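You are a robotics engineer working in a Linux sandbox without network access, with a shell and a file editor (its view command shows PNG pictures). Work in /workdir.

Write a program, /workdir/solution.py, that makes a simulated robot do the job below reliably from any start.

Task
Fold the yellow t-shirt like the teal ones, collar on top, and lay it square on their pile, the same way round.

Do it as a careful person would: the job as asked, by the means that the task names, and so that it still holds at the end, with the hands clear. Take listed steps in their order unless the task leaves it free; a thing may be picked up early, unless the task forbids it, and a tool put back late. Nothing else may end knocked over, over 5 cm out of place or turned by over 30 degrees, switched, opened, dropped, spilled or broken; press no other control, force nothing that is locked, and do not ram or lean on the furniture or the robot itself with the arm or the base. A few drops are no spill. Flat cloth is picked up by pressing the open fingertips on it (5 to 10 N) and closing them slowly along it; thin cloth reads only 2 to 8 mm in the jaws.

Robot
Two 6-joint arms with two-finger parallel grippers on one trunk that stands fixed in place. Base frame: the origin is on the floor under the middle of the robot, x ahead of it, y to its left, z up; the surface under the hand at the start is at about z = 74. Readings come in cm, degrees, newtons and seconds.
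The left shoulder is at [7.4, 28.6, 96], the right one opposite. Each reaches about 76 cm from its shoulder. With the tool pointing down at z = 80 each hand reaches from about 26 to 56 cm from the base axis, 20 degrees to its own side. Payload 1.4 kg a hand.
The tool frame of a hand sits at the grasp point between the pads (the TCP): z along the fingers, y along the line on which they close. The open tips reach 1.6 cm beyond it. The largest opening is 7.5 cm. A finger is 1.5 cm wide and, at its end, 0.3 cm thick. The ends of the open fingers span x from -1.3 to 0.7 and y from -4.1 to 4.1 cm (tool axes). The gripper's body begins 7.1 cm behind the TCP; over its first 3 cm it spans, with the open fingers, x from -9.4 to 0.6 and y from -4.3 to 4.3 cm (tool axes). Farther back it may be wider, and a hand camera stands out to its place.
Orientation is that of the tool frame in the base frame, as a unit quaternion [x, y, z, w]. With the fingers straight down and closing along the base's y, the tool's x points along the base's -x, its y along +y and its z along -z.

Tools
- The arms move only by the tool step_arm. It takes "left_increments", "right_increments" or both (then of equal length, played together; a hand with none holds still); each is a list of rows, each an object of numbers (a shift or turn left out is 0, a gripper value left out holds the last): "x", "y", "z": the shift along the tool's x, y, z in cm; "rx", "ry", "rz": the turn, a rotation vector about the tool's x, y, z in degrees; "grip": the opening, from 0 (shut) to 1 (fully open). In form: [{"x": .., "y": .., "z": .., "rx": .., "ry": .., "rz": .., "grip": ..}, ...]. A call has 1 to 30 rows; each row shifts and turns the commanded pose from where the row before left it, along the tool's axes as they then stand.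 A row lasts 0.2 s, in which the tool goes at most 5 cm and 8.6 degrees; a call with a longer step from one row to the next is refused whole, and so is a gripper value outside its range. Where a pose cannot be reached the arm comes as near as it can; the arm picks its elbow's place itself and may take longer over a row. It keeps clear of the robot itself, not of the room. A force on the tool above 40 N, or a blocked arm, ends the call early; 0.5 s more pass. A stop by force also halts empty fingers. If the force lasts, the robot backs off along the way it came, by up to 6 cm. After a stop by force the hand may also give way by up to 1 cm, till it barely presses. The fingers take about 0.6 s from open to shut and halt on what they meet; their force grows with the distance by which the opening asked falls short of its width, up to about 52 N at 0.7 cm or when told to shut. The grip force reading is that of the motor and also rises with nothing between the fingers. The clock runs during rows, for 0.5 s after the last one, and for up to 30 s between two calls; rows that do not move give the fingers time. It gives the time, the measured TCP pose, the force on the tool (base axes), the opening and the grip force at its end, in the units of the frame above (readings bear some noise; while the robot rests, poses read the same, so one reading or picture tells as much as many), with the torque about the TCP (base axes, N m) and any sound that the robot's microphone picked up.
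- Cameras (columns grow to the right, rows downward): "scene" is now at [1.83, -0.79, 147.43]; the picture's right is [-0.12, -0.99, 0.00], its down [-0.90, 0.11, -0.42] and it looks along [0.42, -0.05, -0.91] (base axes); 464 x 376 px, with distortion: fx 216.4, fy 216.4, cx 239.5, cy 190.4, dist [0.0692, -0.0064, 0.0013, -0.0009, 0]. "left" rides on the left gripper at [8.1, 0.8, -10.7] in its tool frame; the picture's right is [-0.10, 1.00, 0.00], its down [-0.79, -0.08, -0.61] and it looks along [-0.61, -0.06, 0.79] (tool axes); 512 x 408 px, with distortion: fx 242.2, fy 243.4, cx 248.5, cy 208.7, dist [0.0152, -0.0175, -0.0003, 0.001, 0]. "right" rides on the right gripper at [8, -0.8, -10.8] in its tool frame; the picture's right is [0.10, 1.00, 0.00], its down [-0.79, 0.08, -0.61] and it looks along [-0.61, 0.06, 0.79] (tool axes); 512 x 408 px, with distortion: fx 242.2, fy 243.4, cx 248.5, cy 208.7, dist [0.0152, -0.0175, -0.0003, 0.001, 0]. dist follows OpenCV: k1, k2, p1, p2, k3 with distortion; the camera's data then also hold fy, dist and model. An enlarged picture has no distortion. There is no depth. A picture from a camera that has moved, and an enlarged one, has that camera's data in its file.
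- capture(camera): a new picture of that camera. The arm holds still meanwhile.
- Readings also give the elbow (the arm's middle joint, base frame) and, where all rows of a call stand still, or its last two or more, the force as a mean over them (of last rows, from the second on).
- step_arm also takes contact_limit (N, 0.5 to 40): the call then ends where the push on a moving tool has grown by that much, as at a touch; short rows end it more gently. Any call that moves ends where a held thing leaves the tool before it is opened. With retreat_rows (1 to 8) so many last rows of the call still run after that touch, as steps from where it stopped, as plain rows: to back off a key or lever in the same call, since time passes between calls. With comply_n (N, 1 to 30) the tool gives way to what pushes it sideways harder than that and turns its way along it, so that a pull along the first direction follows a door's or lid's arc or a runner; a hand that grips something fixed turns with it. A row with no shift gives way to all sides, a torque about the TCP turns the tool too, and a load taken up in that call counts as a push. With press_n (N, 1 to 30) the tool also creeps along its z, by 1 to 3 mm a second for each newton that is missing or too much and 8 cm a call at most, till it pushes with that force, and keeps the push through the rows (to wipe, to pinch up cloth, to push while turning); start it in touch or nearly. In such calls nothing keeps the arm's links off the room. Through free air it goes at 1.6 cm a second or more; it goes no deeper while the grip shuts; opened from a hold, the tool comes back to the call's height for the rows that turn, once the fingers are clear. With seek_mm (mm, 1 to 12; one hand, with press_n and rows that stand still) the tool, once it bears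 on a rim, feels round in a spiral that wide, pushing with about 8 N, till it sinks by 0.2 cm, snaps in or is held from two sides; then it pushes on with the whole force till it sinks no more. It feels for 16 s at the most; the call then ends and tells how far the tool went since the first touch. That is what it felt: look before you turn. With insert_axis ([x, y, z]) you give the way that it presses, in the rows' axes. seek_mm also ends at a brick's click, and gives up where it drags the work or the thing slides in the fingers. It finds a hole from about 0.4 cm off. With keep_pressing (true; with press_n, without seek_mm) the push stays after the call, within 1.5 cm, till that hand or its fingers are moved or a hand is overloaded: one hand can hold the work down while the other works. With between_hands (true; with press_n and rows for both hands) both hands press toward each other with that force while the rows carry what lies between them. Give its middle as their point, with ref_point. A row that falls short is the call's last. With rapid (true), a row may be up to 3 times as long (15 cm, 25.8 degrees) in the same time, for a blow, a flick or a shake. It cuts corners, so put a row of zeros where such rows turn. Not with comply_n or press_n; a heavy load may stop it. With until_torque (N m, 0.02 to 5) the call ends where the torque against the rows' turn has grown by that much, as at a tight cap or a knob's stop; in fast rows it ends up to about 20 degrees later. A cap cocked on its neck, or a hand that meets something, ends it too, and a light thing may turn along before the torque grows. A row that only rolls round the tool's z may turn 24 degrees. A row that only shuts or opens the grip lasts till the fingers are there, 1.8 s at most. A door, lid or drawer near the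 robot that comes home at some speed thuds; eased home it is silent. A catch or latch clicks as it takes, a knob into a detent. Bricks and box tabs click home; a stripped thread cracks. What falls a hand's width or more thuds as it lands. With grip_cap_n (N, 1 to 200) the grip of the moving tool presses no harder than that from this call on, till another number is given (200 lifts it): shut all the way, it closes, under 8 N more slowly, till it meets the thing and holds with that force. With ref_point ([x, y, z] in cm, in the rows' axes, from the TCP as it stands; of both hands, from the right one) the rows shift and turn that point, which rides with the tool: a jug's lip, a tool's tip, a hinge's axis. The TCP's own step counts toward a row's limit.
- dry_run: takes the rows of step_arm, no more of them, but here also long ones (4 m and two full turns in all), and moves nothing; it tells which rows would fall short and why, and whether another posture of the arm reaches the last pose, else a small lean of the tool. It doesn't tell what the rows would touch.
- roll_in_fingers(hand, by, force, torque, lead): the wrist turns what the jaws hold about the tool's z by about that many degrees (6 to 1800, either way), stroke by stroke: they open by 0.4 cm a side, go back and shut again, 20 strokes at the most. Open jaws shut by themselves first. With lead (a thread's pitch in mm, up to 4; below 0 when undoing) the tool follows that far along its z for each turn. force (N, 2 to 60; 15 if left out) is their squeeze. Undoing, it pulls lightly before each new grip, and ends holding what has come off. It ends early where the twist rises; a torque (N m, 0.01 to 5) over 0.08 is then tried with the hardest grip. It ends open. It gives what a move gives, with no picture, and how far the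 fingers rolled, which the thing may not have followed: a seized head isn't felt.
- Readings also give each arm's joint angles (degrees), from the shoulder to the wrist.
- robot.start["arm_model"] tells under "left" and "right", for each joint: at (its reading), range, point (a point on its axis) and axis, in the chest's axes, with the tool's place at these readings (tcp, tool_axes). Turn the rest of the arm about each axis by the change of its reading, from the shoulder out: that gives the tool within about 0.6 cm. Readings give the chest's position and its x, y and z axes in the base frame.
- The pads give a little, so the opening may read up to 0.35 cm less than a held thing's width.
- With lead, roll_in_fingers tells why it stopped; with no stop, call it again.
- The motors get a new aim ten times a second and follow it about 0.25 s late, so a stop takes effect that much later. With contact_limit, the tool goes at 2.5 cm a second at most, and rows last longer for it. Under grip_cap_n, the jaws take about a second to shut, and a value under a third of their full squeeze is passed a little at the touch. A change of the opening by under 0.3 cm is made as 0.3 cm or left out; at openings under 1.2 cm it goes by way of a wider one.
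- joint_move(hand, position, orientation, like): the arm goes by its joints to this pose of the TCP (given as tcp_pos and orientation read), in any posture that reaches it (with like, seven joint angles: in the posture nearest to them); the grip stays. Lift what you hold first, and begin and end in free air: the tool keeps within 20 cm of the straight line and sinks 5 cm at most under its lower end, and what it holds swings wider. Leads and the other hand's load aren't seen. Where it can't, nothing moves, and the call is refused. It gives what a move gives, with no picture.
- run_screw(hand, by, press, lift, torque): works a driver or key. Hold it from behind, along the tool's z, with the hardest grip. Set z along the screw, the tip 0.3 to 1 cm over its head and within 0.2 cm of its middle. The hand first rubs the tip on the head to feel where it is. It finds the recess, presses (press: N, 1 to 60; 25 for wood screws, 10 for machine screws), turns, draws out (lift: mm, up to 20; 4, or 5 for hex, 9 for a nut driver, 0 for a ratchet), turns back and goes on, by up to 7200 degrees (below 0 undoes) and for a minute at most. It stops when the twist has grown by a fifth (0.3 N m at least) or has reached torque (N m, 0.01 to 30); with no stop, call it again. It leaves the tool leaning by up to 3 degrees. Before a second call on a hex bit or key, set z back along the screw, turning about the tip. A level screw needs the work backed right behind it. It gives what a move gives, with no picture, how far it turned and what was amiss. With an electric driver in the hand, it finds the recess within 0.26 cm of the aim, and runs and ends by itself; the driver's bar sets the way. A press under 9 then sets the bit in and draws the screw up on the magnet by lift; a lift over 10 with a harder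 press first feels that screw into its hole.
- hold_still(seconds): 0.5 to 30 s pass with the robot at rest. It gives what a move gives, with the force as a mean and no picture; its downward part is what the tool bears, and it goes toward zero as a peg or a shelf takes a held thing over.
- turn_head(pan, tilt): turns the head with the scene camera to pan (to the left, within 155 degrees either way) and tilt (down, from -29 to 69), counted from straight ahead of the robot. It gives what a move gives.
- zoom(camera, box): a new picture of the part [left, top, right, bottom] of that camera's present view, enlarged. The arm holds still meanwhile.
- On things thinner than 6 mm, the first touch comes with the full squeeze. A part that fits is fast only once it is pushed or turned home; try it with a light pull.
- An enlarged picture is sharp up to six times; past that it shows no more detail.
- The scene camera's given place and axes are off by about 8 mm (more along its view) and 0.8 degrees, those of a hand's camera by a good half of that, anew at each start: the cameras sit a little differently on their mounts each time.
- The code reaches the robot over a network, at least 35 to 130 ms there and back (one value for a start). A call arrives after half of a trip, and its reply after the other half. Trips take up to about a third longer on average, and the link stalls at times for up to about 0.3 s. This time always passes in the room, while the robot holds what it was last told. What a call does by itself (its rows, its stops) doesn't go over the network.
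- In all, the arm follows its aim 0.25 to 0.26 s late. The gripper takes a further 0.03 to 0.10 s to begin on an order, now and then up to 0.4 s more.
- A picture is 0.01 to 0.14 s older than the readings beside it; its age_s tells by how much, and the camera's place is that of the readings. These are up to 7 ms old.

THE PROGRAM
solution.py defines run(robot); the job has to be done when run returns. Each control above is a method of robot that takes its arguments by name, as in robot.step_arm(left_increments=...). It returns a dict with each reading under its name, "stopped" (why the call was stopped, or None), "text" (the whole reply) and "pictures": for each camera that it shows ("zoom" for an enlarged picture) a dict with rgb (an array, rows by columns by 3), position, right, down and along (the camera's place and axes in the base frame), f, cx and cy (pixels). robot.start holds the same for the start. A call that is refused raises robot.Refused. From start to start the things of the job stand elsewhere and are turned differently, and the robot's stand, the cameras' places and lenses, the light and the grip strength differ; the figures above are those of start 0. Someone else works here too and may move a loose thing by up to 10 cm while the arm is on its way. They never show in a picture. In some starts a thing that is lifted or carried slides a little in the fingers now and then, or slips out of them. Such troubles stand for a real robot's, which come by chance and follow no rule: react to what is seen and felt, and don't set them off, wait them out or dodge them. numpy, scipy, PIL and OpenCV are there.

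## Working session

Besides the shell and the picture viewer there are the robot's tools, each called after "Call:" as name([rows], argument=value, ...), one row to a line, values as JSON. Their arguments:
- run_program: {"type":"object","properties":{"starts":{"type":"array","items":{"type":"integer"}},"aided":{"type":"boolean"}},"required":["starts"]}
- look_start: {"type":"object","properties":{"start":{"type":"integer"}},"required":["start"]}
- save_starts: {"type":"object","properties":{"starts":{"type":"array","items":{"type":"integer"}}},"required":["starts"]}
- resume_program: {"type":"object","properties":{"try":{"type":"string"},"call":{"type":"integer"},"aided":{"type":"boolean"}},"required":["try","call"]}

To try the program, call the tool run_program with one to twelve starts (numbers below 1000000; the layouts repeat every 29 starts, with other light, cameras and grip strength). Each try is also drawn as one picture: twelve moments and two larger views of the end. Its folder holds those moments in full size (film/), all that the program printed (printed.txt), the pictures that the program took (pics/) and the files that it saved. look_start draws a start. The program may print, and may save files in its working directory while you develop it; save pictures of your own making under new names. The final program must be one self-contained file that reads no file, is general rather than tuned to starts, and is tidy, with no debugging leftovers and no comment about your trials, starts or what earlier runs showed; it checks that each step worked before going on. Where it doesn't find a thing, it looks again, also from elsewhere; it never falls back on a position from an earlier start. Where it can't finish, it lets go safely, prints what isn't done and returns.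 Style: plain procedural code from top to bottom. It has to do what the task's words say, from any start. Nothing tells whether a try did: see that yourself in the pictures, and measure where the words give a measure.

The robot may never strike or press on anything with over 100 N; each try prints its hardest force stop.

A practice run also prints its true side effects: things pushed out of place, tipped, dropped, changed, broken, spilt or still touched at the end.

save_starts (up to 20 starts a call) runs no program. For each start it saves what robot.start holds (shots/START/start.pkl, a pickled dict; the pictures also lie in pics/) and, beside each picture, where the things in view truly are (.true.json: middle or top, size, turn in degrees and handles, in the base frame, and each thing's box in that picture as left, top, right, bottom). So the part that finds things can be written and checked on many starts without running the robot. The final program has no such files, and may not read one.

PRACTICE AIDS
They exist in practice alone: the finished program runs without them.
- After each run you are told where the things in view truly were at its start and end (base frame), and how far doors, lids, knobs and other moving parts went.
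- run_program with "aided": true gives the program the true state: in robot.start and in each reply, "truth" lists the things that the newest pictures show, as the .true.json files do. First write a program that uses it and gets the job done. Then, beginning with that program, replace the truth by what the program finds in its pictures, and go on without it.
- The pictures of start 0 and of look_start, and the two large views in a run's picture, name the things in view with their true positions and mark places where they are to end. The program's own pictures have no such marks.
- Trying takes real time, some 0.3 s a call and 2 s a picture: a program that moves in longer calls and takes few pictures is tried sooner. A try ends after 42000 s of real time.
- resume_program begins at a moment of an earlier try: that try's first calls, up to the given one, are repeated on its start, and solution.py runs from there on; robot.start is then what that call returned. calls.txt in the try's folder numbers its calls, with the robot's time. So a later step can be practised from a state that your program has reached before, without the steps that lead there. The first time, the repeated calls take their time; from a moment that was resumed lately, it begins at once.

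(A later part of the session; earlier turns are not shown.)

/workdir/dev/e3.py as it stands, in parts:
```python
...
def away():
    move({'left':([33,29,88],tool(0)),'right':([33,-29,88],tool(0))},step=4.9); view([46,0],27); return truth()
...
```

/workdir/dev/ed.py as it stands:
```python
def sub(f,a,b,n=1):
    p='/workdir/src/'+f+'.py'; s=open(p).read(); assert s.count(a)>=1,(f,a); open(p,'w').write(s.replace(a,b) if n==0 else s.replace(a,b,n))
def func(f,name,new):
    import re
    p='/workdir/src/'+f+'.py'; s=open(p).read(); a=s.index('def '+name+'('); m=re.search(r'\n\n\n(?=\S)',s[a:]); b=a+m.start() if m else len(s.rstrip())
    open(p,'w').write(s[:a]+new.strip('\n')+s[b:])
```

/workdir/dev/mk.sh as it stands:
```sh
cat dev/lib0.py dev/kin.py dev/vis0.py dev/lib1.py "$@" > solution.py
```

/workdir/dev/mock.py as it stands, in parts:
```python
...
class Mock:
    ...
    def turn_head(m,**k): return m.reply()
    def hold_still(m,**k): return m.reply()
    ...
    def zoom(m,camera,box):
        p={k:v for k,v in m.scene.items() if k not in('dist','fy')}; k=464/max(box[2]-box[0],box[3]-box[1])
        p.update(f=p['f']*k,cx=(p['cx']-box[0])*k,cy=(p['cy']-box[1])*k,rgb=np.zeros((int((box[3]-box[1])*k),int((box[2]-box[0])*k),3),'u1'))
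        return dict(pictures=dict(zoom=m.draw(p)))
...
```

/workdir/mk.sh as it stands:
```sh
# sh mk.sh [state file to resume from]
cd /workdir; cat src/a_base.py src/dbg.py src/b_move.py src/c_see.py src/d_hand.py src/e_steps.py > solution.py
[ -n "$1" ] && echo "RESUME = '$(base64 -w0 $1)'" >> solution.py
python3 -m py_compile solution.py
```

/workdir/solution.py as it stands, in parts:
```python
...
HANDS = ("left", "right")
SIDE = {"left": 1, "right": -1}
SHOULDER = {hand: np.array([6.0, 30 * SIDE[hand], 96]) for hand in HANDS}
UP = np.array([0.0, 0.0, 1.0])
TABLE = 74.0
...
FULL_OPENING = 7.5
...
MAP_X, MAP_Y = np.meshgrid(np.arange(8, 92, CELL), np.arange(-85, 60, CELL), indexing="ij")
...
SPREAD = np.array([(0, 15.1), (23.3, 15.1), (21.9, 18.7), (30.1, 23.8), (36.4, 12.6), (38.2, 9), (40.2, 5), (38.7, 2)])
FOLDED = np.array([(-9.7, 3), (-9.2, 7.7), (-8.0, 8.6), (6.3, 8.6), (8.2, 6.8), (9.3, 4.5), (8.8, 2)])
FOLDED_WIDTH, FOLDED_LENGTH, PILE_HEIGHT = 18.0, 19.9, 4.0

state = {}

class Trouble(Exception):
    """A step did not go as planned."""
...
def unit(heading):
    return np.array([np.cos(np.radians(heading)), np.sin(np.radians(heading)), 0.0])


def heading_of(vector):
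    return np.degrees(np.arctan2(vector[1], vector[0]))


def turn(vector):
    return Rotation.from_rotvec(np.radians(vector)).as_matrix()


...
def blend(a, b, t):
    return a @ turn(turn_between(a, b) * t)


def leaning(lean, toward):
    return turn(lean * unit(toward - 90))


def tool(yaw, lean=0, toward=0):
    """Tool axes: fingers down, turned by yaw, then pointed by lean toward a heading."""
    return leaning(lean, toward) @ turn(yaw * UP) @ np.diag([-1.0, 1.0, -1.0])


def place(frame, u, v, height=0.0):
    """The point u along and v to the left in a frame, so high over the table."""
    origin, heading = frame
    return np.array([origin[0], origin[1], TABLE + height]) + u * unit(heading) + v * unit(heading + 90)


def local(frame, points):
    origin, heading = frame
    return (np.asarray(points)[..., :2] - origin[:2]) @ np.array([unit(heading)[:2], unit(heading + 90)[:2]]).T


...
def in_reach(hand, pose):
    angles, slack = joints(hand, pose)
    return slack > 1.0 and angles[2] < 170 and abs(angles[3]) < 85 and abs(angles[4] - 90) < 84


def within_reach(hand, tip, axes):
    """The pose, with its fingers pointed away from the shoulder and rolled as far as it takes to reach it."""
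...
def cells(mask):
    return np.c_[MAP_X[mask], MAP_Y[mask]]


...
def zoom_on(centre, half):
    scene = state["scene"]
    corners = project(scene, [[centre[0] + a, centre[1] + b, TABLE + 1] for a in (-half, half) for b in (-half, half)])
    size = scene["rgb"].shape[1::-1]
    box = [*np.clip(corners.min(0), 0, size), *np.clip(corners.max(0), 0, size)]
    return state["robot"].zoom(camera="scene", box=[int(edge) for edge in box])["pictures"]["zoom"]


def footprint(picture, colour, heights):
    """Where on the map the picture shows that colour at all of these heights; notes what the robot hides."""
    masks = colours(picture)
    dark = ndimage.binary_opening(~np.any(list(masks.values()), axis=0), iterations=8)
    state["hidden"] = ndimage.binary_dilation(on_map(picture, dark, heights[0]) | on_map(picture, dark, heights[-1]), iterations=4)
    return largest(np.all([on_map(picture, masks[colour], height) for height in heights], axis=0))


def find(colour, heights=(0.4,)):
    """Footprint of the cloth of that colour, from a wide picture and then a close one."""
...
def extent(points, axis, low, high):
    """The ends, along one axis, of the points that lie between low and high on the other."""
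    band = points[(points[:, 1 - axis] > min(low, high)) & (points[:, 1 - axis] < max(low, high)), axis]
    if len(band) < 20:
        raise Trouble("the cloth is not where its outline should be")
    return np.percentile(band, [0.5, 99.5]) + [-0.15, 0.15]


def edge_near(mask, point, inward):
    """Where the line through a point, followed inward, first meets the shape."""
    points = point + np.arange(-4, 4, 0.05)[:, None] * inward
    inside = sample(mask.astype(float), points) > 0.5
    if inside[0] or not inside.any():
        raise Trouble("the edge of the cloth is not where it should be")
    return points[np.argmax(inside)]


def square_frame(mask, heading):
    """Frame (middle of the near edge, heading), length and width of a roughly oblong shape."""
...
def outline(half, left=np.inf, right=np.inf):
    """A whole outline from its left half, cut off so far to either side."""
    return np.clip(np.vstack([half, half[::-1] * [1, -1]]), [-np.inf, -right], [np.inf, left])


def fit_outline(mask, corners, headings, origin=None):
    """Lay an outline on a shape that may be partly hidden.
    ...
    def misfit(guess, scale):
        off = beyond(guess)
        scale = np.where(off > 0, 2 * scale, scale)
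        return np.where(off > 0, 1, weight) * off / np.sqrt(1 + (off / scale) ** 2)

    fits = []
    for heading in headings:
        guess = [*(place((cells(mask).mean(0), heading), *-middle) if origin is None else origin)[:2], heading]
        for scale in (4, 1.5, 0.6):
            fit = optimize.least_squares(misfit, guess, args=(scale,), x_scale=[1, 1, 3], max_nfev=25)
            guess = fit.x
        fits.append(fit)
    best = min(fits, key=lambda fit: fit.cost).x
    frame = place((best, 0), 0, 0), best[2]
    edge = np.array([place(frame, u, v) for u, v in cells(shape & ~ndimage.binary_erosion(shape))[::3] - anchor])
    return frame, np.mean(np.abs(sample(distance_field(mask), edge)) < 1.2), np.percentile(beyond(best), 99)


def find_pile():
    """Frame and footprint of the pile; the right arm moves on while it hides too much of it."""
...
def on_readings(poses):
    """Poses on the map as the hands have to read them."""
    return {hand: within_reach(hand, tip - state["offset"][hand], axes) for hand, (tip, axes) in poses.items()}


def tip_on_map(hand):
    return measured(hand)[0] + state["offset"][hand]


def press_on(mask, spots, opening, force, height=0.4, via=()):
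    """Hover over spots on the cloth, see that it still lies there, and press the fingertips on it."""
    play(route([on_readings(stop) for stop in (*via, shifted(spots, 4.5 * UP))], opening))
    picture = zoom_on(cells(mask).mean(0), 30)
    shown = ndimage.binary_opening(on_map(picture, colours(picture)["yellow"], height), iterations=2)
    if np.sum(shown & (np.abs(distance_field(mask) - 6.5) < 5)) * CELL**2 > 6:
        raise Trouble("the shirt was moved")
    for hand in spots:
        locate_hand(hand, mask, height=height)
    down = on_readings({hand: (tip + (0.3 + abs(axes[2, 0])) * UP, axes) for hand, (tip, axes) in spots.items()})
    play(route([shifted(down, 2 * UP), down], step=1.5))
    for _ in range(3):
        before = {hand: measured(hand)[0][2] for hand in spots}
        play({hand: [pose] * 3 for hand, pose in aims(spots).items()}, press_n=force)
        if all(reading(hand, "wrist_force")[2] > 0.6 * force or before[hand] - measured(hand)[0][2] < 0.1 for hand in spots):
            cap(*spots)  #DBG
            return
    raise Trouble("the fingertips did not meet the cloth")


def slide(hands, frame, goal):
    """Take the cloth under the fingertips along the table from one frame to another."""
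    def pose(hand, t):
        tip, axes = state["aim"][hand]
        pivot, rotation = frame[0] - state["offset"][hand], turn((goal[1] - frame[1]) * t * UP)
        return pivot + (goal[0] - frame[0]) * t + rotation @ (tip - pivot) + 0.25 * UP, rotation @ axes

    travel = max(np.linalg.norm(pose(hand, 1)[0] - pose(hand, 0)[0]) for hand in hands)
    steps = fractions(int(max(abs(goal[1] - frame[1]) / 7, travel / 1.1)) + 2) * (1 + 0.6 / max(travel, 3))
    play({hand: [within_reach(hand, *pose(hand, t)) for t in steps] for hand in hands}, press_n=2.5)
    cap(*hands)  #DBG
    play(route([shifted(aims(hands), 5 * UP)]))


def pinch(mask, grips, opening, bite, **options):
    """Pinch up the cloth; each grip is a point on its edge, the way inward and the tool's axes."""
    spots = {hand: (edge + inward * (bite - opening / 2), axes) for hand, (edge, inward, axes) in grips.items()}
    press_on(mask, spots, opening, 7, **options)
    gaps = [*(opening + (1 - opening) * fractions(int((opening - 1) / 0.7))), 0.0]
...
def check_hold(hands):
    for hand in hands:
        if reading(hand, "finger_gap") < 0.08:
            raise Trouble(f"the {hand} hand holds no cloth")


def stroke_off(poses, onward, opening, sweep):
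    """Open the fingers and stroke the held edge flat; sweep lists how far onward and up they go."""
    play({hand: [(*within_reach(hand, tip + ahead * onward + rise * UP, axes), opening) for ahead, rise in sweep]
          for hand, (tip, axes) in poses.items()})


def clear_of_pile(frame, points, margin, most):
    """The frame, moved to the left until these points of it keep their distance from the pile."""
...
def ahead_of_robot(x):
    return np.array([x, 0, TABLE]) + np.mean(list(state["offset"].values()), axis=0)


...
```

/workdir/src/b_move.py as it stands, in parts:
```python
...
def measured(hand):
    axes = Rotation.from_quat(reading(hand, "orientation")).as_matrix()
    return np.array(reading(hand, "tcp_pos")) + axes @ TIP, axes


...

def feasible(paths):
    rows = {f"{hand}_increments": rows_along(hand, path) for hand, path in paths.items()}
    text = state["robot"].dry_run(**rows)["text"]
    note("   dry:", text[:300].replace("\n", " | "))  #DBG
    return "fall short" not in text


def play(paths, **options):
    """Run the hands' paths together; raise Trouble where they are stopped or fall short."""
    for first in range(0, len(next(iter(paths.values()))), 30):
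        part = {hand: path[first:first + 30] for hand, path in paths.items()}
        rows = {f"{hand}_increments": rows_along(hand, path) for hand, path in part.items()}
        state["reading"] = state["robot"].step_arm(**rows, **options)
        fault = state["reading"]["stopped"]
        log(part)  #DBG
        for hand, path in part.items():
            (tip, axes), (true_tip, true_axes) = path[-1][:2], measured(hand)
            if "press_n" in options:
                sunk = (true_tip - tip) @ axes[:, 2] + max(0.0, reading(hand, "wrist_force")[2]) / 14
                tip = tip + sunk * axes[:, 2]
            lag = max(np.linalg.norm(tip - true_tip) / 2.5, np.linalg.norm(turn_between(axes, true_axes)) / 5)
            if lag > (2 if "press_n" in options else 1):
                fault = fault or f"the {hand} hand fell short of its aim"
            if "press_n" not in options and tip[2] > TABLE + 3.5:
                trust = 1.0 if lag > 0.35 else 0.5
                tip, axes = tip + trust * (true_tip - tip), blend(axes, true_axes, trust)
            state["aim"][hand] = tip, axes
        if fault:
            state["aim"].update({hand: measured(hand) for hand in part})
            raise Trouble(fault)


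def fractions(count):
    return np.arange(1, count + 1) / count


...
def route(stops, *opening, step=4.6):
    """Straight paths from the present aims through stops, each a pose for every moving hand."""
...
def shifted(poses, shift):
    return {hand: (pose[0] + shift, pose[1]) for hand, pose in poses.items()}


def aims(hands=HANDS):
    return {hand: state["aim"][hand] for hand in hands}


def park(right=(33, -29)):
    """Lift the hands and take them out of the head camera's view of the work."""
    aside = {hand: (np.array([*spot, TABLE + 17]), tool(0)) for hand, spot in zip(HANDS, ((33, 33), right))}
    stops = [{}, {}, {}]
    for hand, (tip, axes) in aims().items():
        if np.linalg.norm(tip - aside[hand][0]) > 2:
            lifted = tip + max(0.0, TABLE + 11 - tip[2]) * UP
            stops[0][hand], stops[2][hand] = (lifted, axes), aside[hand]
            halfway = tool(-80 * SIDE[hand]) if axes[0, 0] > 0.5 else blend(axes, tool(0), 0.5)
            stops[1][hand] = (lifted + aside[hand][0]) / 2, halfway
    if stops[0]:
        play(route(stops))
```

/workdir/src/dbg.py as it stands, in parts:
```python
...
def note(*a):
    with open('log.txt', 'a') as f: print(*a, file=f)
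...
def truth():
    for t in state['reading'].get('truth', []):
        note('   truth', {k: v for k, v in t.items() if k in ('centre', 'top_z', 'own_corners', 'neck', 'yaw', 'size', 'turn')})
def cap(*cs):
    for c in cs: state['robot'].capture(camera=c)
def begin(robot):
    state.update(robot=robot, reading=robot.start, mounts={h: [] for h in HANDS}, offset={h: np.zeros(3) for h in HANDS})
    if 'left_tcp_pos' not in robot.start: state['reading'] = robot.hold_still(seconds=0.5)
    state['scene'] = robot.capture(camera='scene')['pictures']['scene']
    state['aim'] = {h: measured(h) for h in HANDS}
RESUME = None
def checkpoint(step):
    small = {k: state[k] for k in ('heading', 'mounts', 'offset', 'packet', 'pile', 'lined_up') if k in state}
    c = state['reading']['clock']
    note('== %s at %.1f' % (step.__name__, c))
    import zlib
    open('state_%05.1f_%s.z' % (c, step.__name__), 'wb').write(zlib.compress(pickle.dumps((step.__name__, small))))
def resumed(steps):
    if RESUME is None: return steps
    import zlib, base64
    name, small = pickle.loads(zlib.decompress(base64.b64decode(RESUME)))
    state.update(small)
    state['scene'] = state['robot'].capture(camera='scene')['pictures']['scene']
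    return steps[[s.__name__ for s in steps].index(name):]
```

View /workdir/pics/a.png

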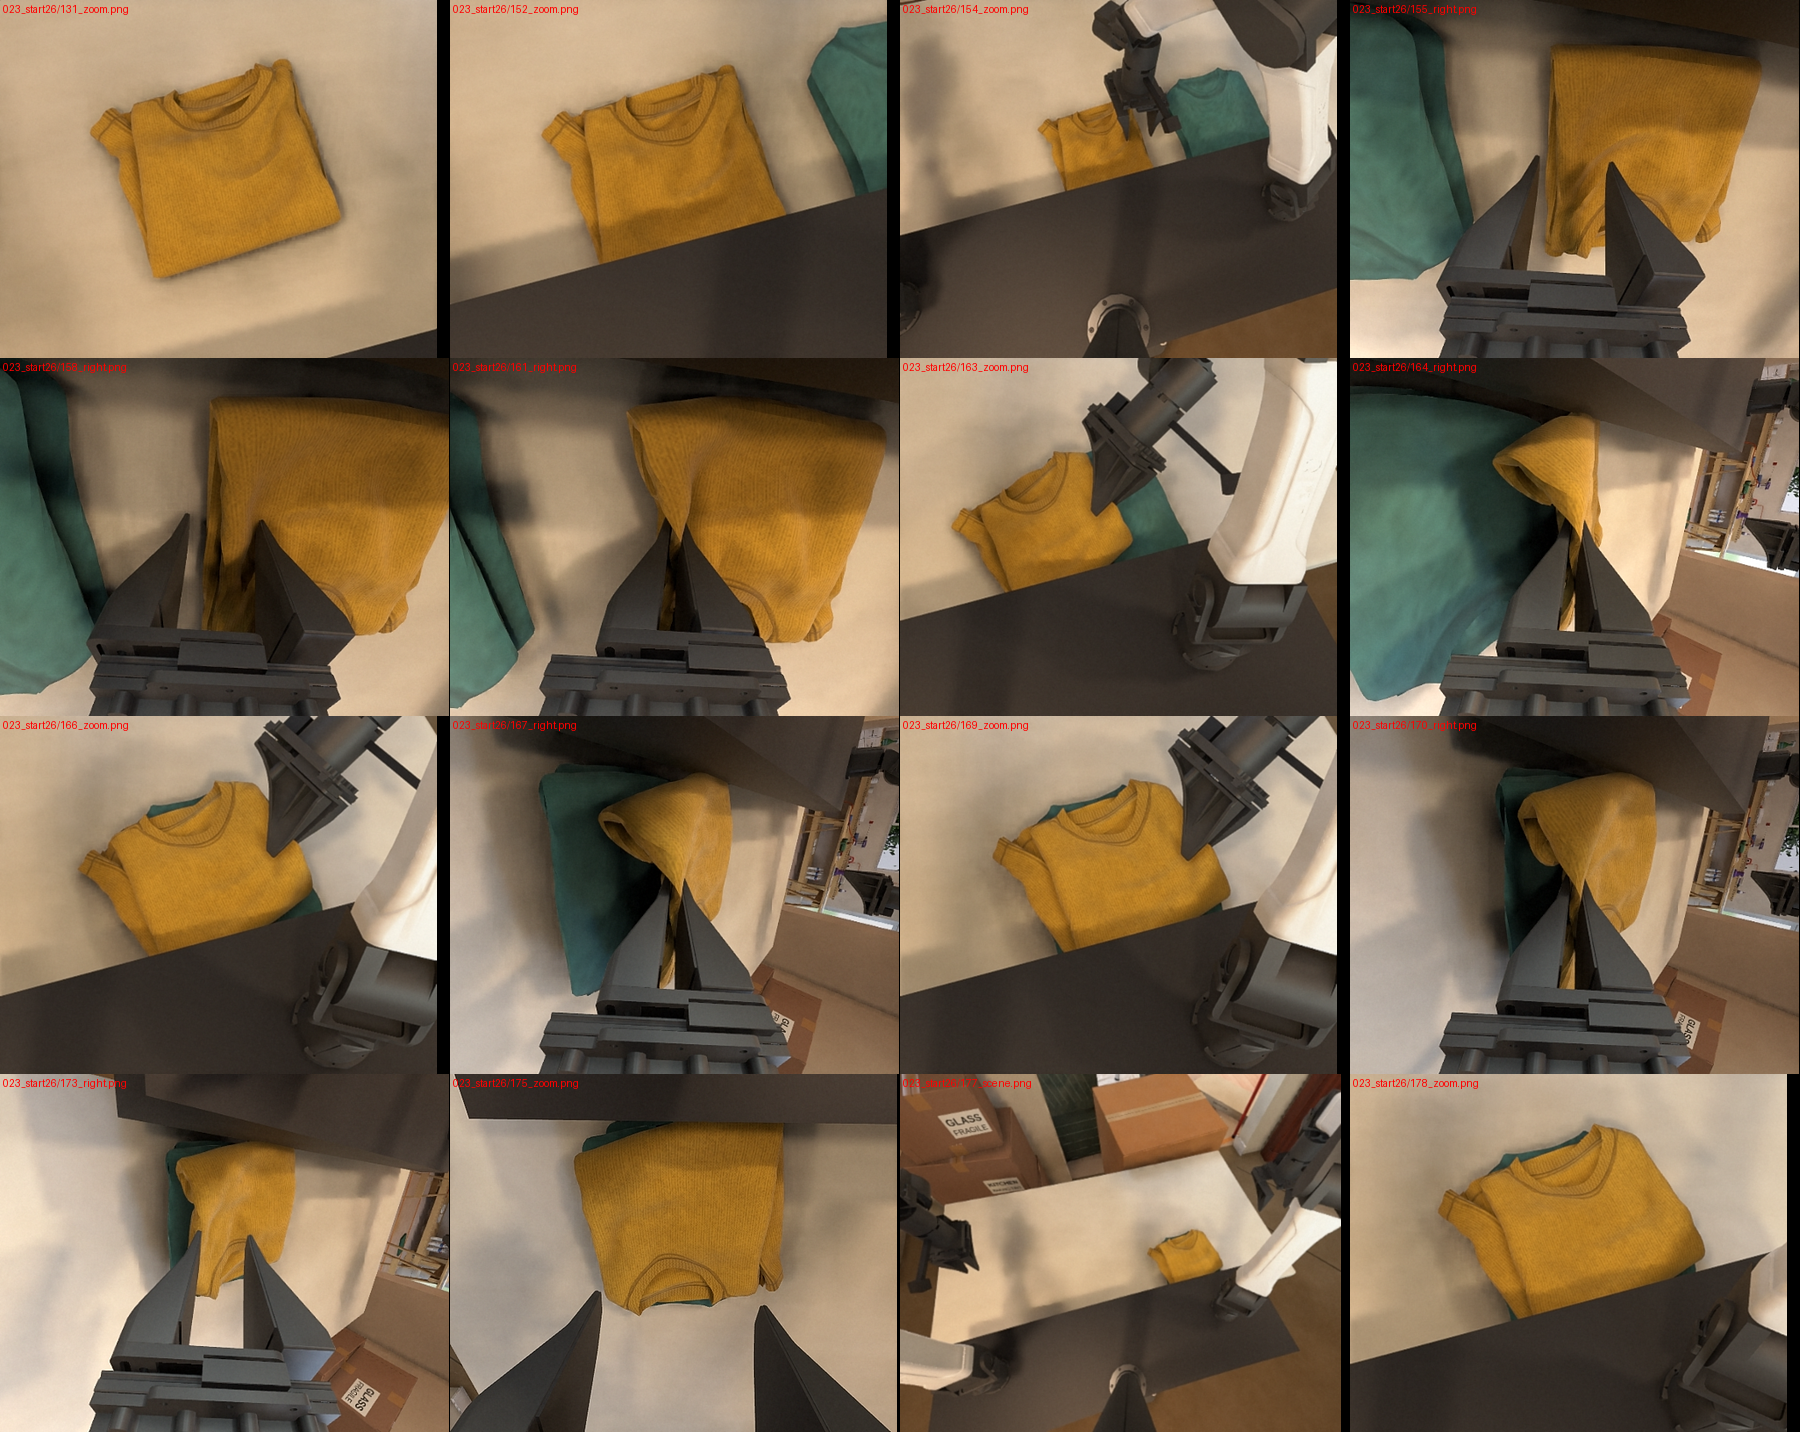

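```bash
cd /workdir && mkdir -p old/v1 && cp src/* old/v1/ && cat > src/e_steps.py <<'E'
# -------------------------------------------------------------- side folds


def square_up(mask, frame, corners):
    """Slide the shirt to the middle, hem toward the robot; tells whether it had to be moved."""
    def goal():
        return clear_of_pile((ahead_of_robot(44), 0.0), corners - [20, 0], 5.5, 4)

    centre = place(frame, 20, 0)
    shift = goal()[0] - centre
    if abs(shift[0]) + abs(frame[1]) / 3 < 3 and abs(shift[1]) < 2.5:
        return False
    u, spots = 20 + 8 * shift[0] / max(np.linalg.norm(shift), 3), {}
    for hand in HANDS:
        v, yaw = min(12 * SIDE[hand], corners[:, 1].max() - 2.5), frame[1] - 40 * SIDE[hand]
        spots[hand] = place(frame, u, v, 0.2), tool(yaw, 15, yaw)
    press_on(mask, spots, 3.0, 6)
    slide(HANDS, (centre, frame[1]), goal())
    return True


def take_sleeve_across(hand, mask, frame):
    """Take a cuff across the back, which folds the side with it, and on toward the collar till the fold is straight."""
    side = SIDE[hand]

    def pose(u, v, height, yaw, lean, toward):
        return place(frame, u, side * v, height), tool(frame[1] + side * yaw, lean, frame[1] + side * toward)

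    def hem_width(shape):
        return np.ptp(extent(local(frame, cells(shape)), 1, 2, 5))

    sleeve_out = (side * extent(local(frame, cells(mask)), 1, 26, 30)).max() > 21
    point, axes = pose(28, 22.5, 0.2, 32, 6, 32) if sleeve_out else pose(26, 16, 0.2, 5, 6, 5)
    inward = -side * axes[:, 1]
    edge = edge_near(mask, point, inward)
    pinch(mask, {hand: (edge, inward, axes)}, 3.2, 2.3)

    u, v = local(frame, edge + 2.3 * inward) * [1, side]
    u, v = u + 0.7 * sleeve_out, FOLDED_WIDTH + 1.3 - v
    (start, first), (end, last) = state["aim"][hand], on_readings({hand: pose(u, v, 1.8, 14, 32, -10)})[hand]
    path = []
    for t in fractions(13):
        across, arch = 0.35 * t + 0.65 * (1 - np.cos(np.pi * t)) / 2, 0.41 * np.linalg.norm(end - start)
        tip = start + (end - start) * [across, across, t**3] + arch * np.sin(np.pi * t) * UP
        path.append(within_reach(hand, tip, blend(first, last, t)))
    play({hand: path})
    for _ in range(3):
        check_hold([hand])
        folded = footprint(zoom_on(place(frame, 8, 0), 20), "yellow", [0.6])
        surplus = hem_width(folded) - hem_width(mask) + SPREAD[0, 1] - FOLDED_WIDTH / 2
        note("   surplus %.2f" % surplus); truth()  #DBG
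        if surplus < 0.4:
            break
        end = end + min(0.5 * surplus + 0.1, 1.2) * unit(frame[1])
        play(route([{hand: (end, last)}], step=0.6))
    stroke_off({hand: (end, last)}, unit(frame[1] - 80 * side), 1.9, ((0, 0), (0.8, 0), (1.6, 0), (2.4, 0.3), (3, 1.5), (3, 4), (2, 7)))


def fold_side(hand):
    mask, half = find("yellow"), FOLDED_WIDTH / 2
    before, after = (outline(SPREAD, *[half] * (HANDS.index(hand) + done)) for done in (0, 1))
    frame, seen, excess = fit_outline(mask, before, range(-90, 91, 45))
    frame = fit_outline(mask, outline(SPREAD), [frame[1]], frame[0])[0]
    note("   before", frame[0].round(1), "%.1f seen %.2f excess %.1f" % (frame[1], seen, excess)); truth()  #DBG
    _, seen_folded, excess_folded = fit_outline(mask, after, (-15, 15))
    note("   after seen %.2f excess %.1f" % (seen_folded, excess_folded))  #DBG
    if seen_folded > 0.6 and excess_folded < 3:
        return True
    if seen < 0.5 or excess > 4:
        raise Trouble("the shirt does not lie flat")
    if not square_up(mask, frame, before):
        take_sleeve_across(hand, mask, frame)
    park()
    return False


# --------------------------------------------------------------- cross fold


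def turn_round(mask):
    """Turn the strip a quarter turn further toward collar first; tells whether it had to be moved."""
    half = FOLDED_WIDTH / 2
    frame, seen, excess = fit_outline(mask, outline(SPREAD, half, half), state["heading"] + np.array([-40, 0, 40]))
    note("   strip", frame[0].round(1), "%.1f seen %.2f excess %.1f" % (frame[1], seen, excess)); truth()  #DBG
    if seen < 0.5 or excess > 6:
        raise Trouble("the folded sides have come undone")
    centre, heading = place(frame, 19.5, 0), frame[1]
    quarter = int(np.clip(round(-heading / 90 - 0.15), 0, 2))
    goal = clear_of_pile((ahead_of_robot(46), -180.0) if quarter else (ahead_of_robot(44), -90.0), [(0, 0)], 24, 7)
    if abs(heading + 180) < 12 and np.linalg.norm(goal[0] - centre) < 4:
        return False
    spots = {}
    for hand, yaw in zip(HANDS, heading - goal[1] - np.array([90, 0])):
        spots[hand] = place((centre, heading - goal[1]), 5.7 * SIDE[hand], 7.5 * SIDE[hand], 0.2), tool(yaw, 15, yaw)
        if quarter == 2:
            yaw = heading + 180 - 60 * SIDE[hand]
            spots[hand] = place((centre, heading), 0, -6.5 * SIDE[hand], 0.2), tool(yaw, 25, yaw)
    press_on(mask, spots, 1.5, 5, height=0.5)
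    state["heading"] = (heading + goal[1]) / 2
    slide(HANDS, (centre, heading), goal)
    return True


def lay_collar_on_hem(mask):
    """Take the strip by its shoulders, draw it toward the robot and lay the collar on the hem."""
    frame, length, width = square_frame(mask, 0)
    note("   half", frame[0].round(1), "%.1f length %.1f width %.1f" % (frame[1], length, width)); truth()  #DBG
    heading, inside, grips = frame[1], local(frame, cells(mask)), {}
    shoulders = extent(inside, 1, 3, 6)
    for hand in HANDS:
        v, yaw = shoulders.mean() + max(np.ptp(shoulders) / 2 - 2.2, 5.8) * SIDE[hand], heading - 90 * SIDE[hand]
        u = extent(inside, 0, v + 0.2 * SIDE[hand], v + SIDE[hand])[0]
        grips[hand] = place(frame, u, v, 0.2), unit(heading), leaning(7, heading) @ tool(yaw, 21, yaw)
    pinch(mask, grips, 4.4, 3.3, height=0.5)
    across = {hand: local(frame, tip_on_map(hand))[1] + 0.3 * SIDE[hand] for hand in HANDS}

    def stop(u, v, height, lean):
        return on_readings({hand: (place(frame, u, v + across[hand], height), leaning(lean, heading + 180) @ grips[hand][2]) for hand in HANDS})

    back = (ahead_of_robot(20.5) - frame[0])[0]
    play(route([stop(3, 0, 4, 0), stop(0, 0, 12, 0), stop(back, 0, 15.5, 0)], step=3))
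    check_hold(HANDS)
    lying = local(frame, cells(footprint(zoom_on(place(frame, 15, 0), 20), "yellow", [0.6])))
    hem = extent(lying, 0, -6, 6)[1]
    aside = np.clip(extent(lying, 1, hem - 5, hem - 1.5).mean() - shoulders.mean(), -2.5, 2.5)
    note("   hem %.1f aside %.1f" % (hem, aside), extent(lying, 1, hem - 5, hem - 1.5), shoulders); truth(); cap(*HANDS)  #DBG
    end = stop(hem - 1.4, aside, 2.6, 32)
    play(route([stop(hem - 18.4, aside / 2, 16.9, 7), stop(hem - 3.6, aside, 4.7, 24), end], step=3.5))
    check_hold(HANDS)
    stroke_off(end, unit(heading), 2.5, ((0.1, 0), (0.3, 0), (1, -0.1), (2, -0.3), (3, -0.3), (3.5, 1.2), (3.5, 4), (2.5, 7)))


def fold_in_half():
    mask = find("yellow")
    if max(cv2.minAreaRect(cells(mask).astype("f4"))[1]) < FOLDED_LENGTH + 4:
        return True
    if not turn_round(mask):
        lay_collar_on_hem(mask)
    park()
    return False


# ------------------------------------------------------------ onto the pile


def find_packet():
    """Footprint and frame of the folded shirt, whose outline is learnt when it is first seen."""
    mask = find("yellow", (0.5, 1.5))
    if "packet" not in state:
        frame, length, width = square_frame(mask, 0)
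        note("   packet length %.1f width %.1f" % (length, width))  #DBG
        rim = cv2.convexHull(local(frame, cells(mask)).astype("f4"))[:, 0]
        state.update(packet=rim - [length / 2, 0], heading=frame[1])
    frame, seen, excess = fit_outline(mask, state["packet"], state["heading"] + np.array([-15, 15]))
    note("   packet", frame[0].round(1), "%.1f seen %.2f excess %.1f" % (frame[1], seen, excess)); truth()  #DBG
    if seen < 0.5 or excess > 3:
        raise Trouble("the folded shirt has lost its shape")
    return mask, frame


def line_up(mask, frame, target):
    """Slide the folded shirt to the left of the pile, in line with it; tells whether it had to be moved."""
    u, v = local(target, frame[0])
    if abs(u) < 1.2 and 23 < v < 28 and abs(frame[1] - target[1]) < 5:
        return False
    goal = place(target, 0, 25), target[1]
    yaw = heading_of(goal[0] - SHOULDER["right"]) + frame[1] - goal[1]
    lean = np.interp(frame[0][0], [24, 32, 46, 60], [-18, 0, 5, 25])
    press_on(mask, {"right": (place(frame, -0.3, 0, 0.9), tool(yaw, lean, yaw))}, FULL_OPENING, 4, height=1.0)
    state["heading"] = (frame[1] + goal[1]) / 2
    slide(["right"], frame, goal)
    return True


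def draw_onto_pile(mask, frame, target):
    """Draw the folded shirt by the middle of its right edge up onto the pile."""
    pitch = np.clip(2 * (target[0][0] - 35), -15, 20)

    def axes(heading, lean):
        return leaning(lean, heading + 90) @ tool(heading, pitch, heading)

    def stop(u, v, height, lean):
        tip = place(target, u, v, height) - state["offset"]["right"]
        poses = [(tip, axes(target[1], angle)) for angle in range(lean, -40, -1)]
        return {"right": next((pose for pose in poses if in_reach("right", pose)), poses[-1])}

    inward = unit(frame[1] + 90)
    edge = edge_near(mask, place(frame, 0.2 - 0.03 * pitch, -FOLDED_WIDTH / 2, 0.2), inward)
    pinch(mask, {"right": (edge, inward, axes(frame[1], 12))}, 4.6, 3.6, height=1.0)
    along, across = local(frame, tip_on_map("right"))
    start, high = local(target, tip_on_map("right")), PILE_HEIGHT + 4.5
    play(route([stop(start[0], start[1] - 2, 3, 25), stop(0, 12, high, 30), stop(0, across + 1.5, high, 30)], step=2.3))
    check_hold(["right"])

    held = footprint(zoom_on(target[0], 18), "yellow", ON_PILE)
    leftward = local(target, np.dstack([MAP_X, MAP_Y]))[..., 1]
    state["hidden"] |= leftward < 1
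    (centre, heading), seen, excess = fit_outline(held & (leftward > 0), state["packet"], [target[1]], place(target, 0, 2))
    u, v = local(target, place((centre, heading), 0, across)) - [0, across] if seen > 0.25 else (0, 2)
    note("   held", local(target, centre).round(1), "%.1f seen %.2f excess %.1f" % (heading - target[1], seen, excess), along, across); cap("right"); truth()  #DBG
    u, v = np.clip(-u, -1.5, 1.5), across + 0.3 - np.clip(v, 0, 4)
    end = stop(u, v, PILE_HEIGHT + 2.3, 0)
    play(route([stop(u, v + 0.7, high - 0.5, 15), end], step=1.5))
    check_hold(["right"])
    zoom_on(target[0], 18); cap("right"); truth()  #DBG
    stroke_off(end, unit(target[1] - 90), 4.6, ((0.8, 0), (1.8, 0), (2.3, 0.1), (2.8, 0.6), (3.2, 2), (3.2, 5), (2, 8)))
    cap("right")  #DBG
    play(route([{'right': within_reach('right', place(target, -4, 0, 23), tool(0))}], 7.5)); state['robot'].zoom(camera='right', box=[70, 0, 430, 290])  #DBG


def lay_on_pile():
    if "target" in state:
        park(right=(30, -55))
        (centre, heading), seen, excess = fit_outline(find("yellow", ON_PILE), state["packet"], [state["target"][1]])
        note("   laid", local(state["target"], centre).round(1), "%.1f seen %.2f excess %.1f" % (heading - state["target"][1], seen, excess)); truth()  #DBG
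        return True
    pile = find_pile()
    # A pile that reaches under the robot's chest leaves no room for the shirt's near edge.
    target = place(pile, np.interp(pile[0][0] - ahead_of_robot(0)[0], [27, 30], [0.9, 0]), 0), pile[1]
    mask, frame = find_packet()
    if not line_up(mask, frame, target):
        draw_onto_pile(mask, frame, target)
        state["target"] = target
    return False


# --------------------------------------------------------------------- job


def look_round():
    find_pile()
    park()
    return True


def let_go():
    """Open the fingers and take the hands away."""
    for _ in range(3):
        state["reading"] = state["robot"].hold_still(seconds=0.5)
        state["aim"] = {hand: measured(hand) for hand in HANDS}
        try:
            play(route([shifted(aims(), 0.8 * UP)], 3.5, step=0.3))
            park()
            return
        except (Trouble, state["robot"].Refused) as trouble:
            print(f"While letting go: {trouble}")


# Each step looks first. It returns True if it sees its work done, and else does the next part of it.
STEPS = (
    ("finding the pile", look_round),
    ("folding the left side", fold_side, "left"),
    ("folding the right side", fold_side, "right"),
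    ("folding it in half", fold_in_half),
    ("laying it on the pile", lay_on_pile),
)


def run(robot):
    state.update(robot=robot, heading=0.0, mounts={hand: [] for hand in HANDS}, offset={hand: np.zeros(3) for hand in HANDS})
    state["reading"] = robot.turn_head(pan=-15, tilt=65)
    state["aim"] = {hand: measured(hand) for hand in HANDS}
    for number, (name, step, *arguments) in enumerate(STEPS):
        if skipped(number): continue  #DBG
        for _ in range(8):
            try:
                checkpoint(number)  #DBG
                if step(*arguments):
                    break
            except (Trouble, robot.Refused) as trouble:
                print(f"While {name}: {trouble}")
                note("TROUBLE", name, trouble); cap("scene", *HANDS)  #DBG
                let_go()
        else:
            print("Not done:", ", ".join(name for name, *_ in STEPS[number:]))
            return
E
python3 - <<'E'
exec(open('/workdir/dev/ed.py').read())
sub('a_base','18.0, 19.9, 4.0\n','18.0, 19.9, 4.0\nON_PILE = (PILE_HEIGHT + 0.5, PILE_HEIGHT + 1.5)\n')
s=open('/workdir/src/b_move.py').read(); a=s.index('def feasible'); b=s.index('def play'); open('/workdir/src/b_move.py','w').write(s[:a]+s[b:])
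func('b_move','park','''
def park(right=(33, -29)):
    """Lift the hands and take them out of the head camera's view of the work."""
    lifted, aside = {}, {}
    for hand, spot in zip(HANDS, ((33, 33), right)):
        (tip, axes), spot = state["aim"][hand], np.array([*spot, TABLE + 17])
        if np.linalg.norm(tip - spot) > 2:
            lifted[hand], aside[hand] = (tip + max(0.0, TABLE + 11 - tip[2]) * UP, axes), (spot, tool(0))
    if aside:
        play(route([lifted, aside]))
''')
sub('c_see','np.arange(-4, 4, 0.05)','np.arange(-6, 6, 0.05)')
sub('c_see','for scale in (4, 1.5, 0.6):\n            fit','for scale in (4, 1.5, 0.6) if origin is None else (1.5, 0.6):\n            fit')
sub('d_hand','def press_on(mask, spots, opening, force, height=0.4, via=()):','def press_on(mask, spots, opening, force, height=0.4):')
sub('d_hand','play(route([on_readings(stop) for stop in (*via, shifted(spots, 4.5 * UP))], opening))','play(route([on_readings(shifted(spots, rise * UP)) for rise in (8, 4.5)], opening))')
func('d_hand','slide','''
def slide(hands, frame, goal):
    """Take the cloth under the fingertips along the table from one frame to another.

    Fingers that come toward the shoulder tip that way, so that the soft wrist does not trail."""
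    def pose(hand, t):
        tip, axes = state["aim"][hand]
        pivot, rotation = frame[0] - state["offset"][hand], turn((goal[1] - frame[1]) * t * UP)
        moved = pivot + (goal[0] - frame[0]) * t + rotation @ (tip - pivot) + 0.25 * UP
        inward = np.linalg.norm(tip - SHOULDER[hand]) - np.linalg.norm(moved - SHOULDER[hand])
        return within_reach(hand, moved, rotation @ axes @ turn([0, np.clip(1.8 * inward, 0, 22), 0]))

    travel = max(np.linalg.norm(pose(hand, 1)[0] - pose(hand, 0)[0]) for hand in hands)
    steps = fractions(int(max(abs(goal[1] - frame[1]) / 6.5, travel / 1.2)) + 2) * (1 + 0.3 / max(travel, 3))
    play({hand: [pose(hand, t) for t in steps] for hand in hands}, press_n=2.5)
    cap(*hands)  #DBG
    play(route([shifted(aims(hands), 4.5 * UP)]))
''')
s=open('/workdir/src/dbg.py').read(); a=s.index('def begin')
open('/workdir/src/dbg.py','w').write(s[:a]+'''RESUME = None
STOP = 9
def checkpoint(number):
    small = {k: state[k] for k in state if k not in ('robot', 'reading', 'aim', 'scene', 'hidden', 'n')}
    c = state['reading']['clock']
    note('== step %d at %.1f' % (number, c))
    import zlib
    open('state_%05.1f_%d.z' % (c, number), 'wb').write(zlib.compress(pickle.dumps((number, small))))
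def skipped(number):
    if number >= STOP: return True
    if RESUME is None: return False
    import zlib, base64
    first, small = pickle.loads(zlib.decompress(base64.b64decode(RESUME)))
    if number == first: state.update(small)
    return number < first

''')
E
sh mk.sh; python3 -c "
from solution import *
a=tool(0); print((a@turn([0,10,0]))[:,2])"; time python3 dev/mock.py 2>&1 | cut -c1-250
```

```text
[-0.17364818  0.         -0.98480775]
0 stage 4 clock 126 cpu 8.7 [ 0.5 -1.2] -0.7 
1 stage 4 clock 127 cpu 7.2 [ 0.3 -1.2] 1.8 
2 stage 4 clock 125 cpu 6.7 [ 0.5 -1.1] 0.3 
3 stage 4 clock 125 cpu 8.7 [ 0.5 -1.1] -0.2 
4 stage 4 clock 125 cpu 7.4 [ 0.5 -1.2] -0.0 
5 stage 4 clock 124 cpu 7.5 [ 0.5 -1.2] -1.2 
6 stage 4 clock 127 cpu 7.7 [ 0.6 -0.9] 2.5 
7 stage 4 clock 124 cpu 8.0 [ 0.5 -1.1] -0.3 
8 stage 4 clock 129 cpu 7.5 [ 0.5 -1.2] -0.3 
9 stage 4 clock 125 cpu 7.0 [ 0.4 -1.1] -0.2 
10 stage 4 clock 125 cpu 6.8 [ 1.5 -1. ] -0.6 
11 stage 4 clock 127 cpu 6.7 [ 0.7 -1.3] 0.2 
12 stage 4 clock 114 cpu 6.1 [ 0.5 -0.8] -0.7 
13 stage 4 clock 126 cpu 6.6 [ 0.2 -1.1] 1.7 
14 stage 4 clock 126 cpu 6.9 [ 0.9 -1. ] 0.3 
15 stage 4 clock 126 cpu 6.9 [ 0.6 -1.4] -0.1 
16 stage 4 clock 130 cpu 6.6 [ 0.6 -1.2] -0.9 
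17 stage 4 clock 124 cpu 6.8 [ 0.6 -1.2] -1.6 
18 stage 4 clock 126 cpu 7.1 [ 0.3 -1.2] 0.2 
19 stage 4 clock 115 cpu 6.4 [ 0.7 -1. ] 1.4 
20 stage 4 clock 129 cpu 9.2 [ 0.7 -1.4] 0.3 
21 stage 4 clock 125 cpu 9.2 [ 0.7 -1.2] -0.1 
22 stage 4 clock 126 cpu 7.1 [ 1.5 -1.1] -2.0 
23 stage 4 clock 125 cpu 6.8 [ 1.5 -1.2] -1.6 
24 stage 4 clock 125 cpu 6.9 [ 0.6 -1.1] -1.1 
25 stage 4 clock 125 cpu 6.5 [ 0.4 -1.1] 0.6 
26 stage 4 clock 126 cpu 7.0 [ 1.5 -1.2] -0.9 
27 stage 4 clock 116 cpu 6.4 [ 0.2 -1.1] 2.7 
28 stage 4 clock 125 cpu 6.6 [ 0.4 -1.1] -0.8 
real	3m16.351s
user	2m47.273s
sys	0m42.218s
```

```bash
cd /workdir && python3 - <<'E'
exec(open('/workdir/dev/ed.py').read())
s=open('/workdir/src/e_steps.py').read(); a=s.index('    spots = {}\n    for hand, yaw in zip(HANDS, heading - goal'); b=s.index('    press_on(mask, spots, 1.5')
open('/workdir/src/e_steps.py','w').write(s[:a]+'''    u, v, yaws = ((-7.5, 5.7, (0, 90)), (-7.5, -5.7, (90, 180)), (0, -6.8, (130, 230)))[quarter]
    spots = {hand: (place((centre, heading), u * SIDE[hand], v * SIDE[hand], 0.2), tool(yaw, 15 if u else 28, yaw))
             for hand, yaw in zip(HANDS, heading + np.array(yaws))}
'''+s[b:])
E
sh mk.sh; python3 dev/mock.py 6 21 2>&1 | cut -c1-250
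```

```text
6 stage 4 clock 127 cpu 7.4 [ 0.6 -0.8] 2.5 
21 stage 4 clock 125 cpu 6.7 [ 0.7 -1.2] -0.1 
```

Call:
run_program(starts=[6,21], aided=true)

```text
start 6: the program ran to its end; ended at 153 s after 168 calls; force stops 0; side effects: none; picture: runs/024_start6/film.png
truly, at the start (base frame, cm): yellow t-shirt middle [50.0, -5.0, 74.2], its own corners (two of the hem, then the upper outer ends) [[27.2, -16.3, 74.2], [32.3, 13.3, 74.2], [63.9, 16.0, 74.3], [56.0, -29.4, 74.3]], the middle of its top edge [67.7, -8.1, 74.2], 100% lying open; folded teal t-shirt middle [44.4, -46.3, 77.0], turned -61.0 degrees; folded teal t-shirt middle [43.5, -46.2, 75.0], turned -63.0 degrees
truly, at the end (base frame, cm): yellow t-shirt middle [41.4, -45.4, 78.5], its own corners (two of the hem, then the upper outer ends) [[36.7, -30.1, 74.8], [51.2, -36.1, 74.6], [44.5, -46.3, 80.6], [45.5, -43.5, 79.5]], the middle of its top edge [49.5, -48.0, 78.4], 38% lying open; folded teal t-shirt middle [44.4, -46.3, 77.0], turned -61.0 degrees; folded teal t-shirt middle [43.5, -46.2, 75.0], turned -63.0 degrees
While folding the right side: the left hand fell short of its aim

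start 21: the program ran to its end; ended at 145 s after 145 calls; force stops 0; side effects: none; picture: runs/024_start21/film.png
truly, at the start (base frame, cm): yellow t-shirt middle [39.1, -7.9, 74.2], its own corners (two of the hem, then the upper outer ends) [[19.3, -23.9, 74.2], [17.9, 6.2, 74.2], [48.1, 15.6, 74.3], [50.2, -30.4, 74.3]], the middle of its top edge [57.1, -7.1, 74.2], 100% lying open; folded teal t-shirt middle [28.8, -51.5, 77.0], turned -85.0 degrees; folded teal t-shirt middle [28.2, -51.0, 75.0], turned -88.0 degrees
truly, at the end (base frame, cm): yellow t-shirt middle [28.9, -52.6, 79.2], its own corners (two of the hem, then the upper outer ends) [[38.3, -47.3, 78.4], [37.6, -57.4, 78.9], [30.8, -49.4, 79.0], [31.4, -53.4, 78.5]], the middle of its top edge [38.0, -54.3, 78.9], 28% lying open; folded teal t-shirt middle [28.8, -53.7, 77.0], turned -87.0 degrees; folded teal t-shirt middle [28.2, -51.3, 75.0], turned -88.0 degrees
```

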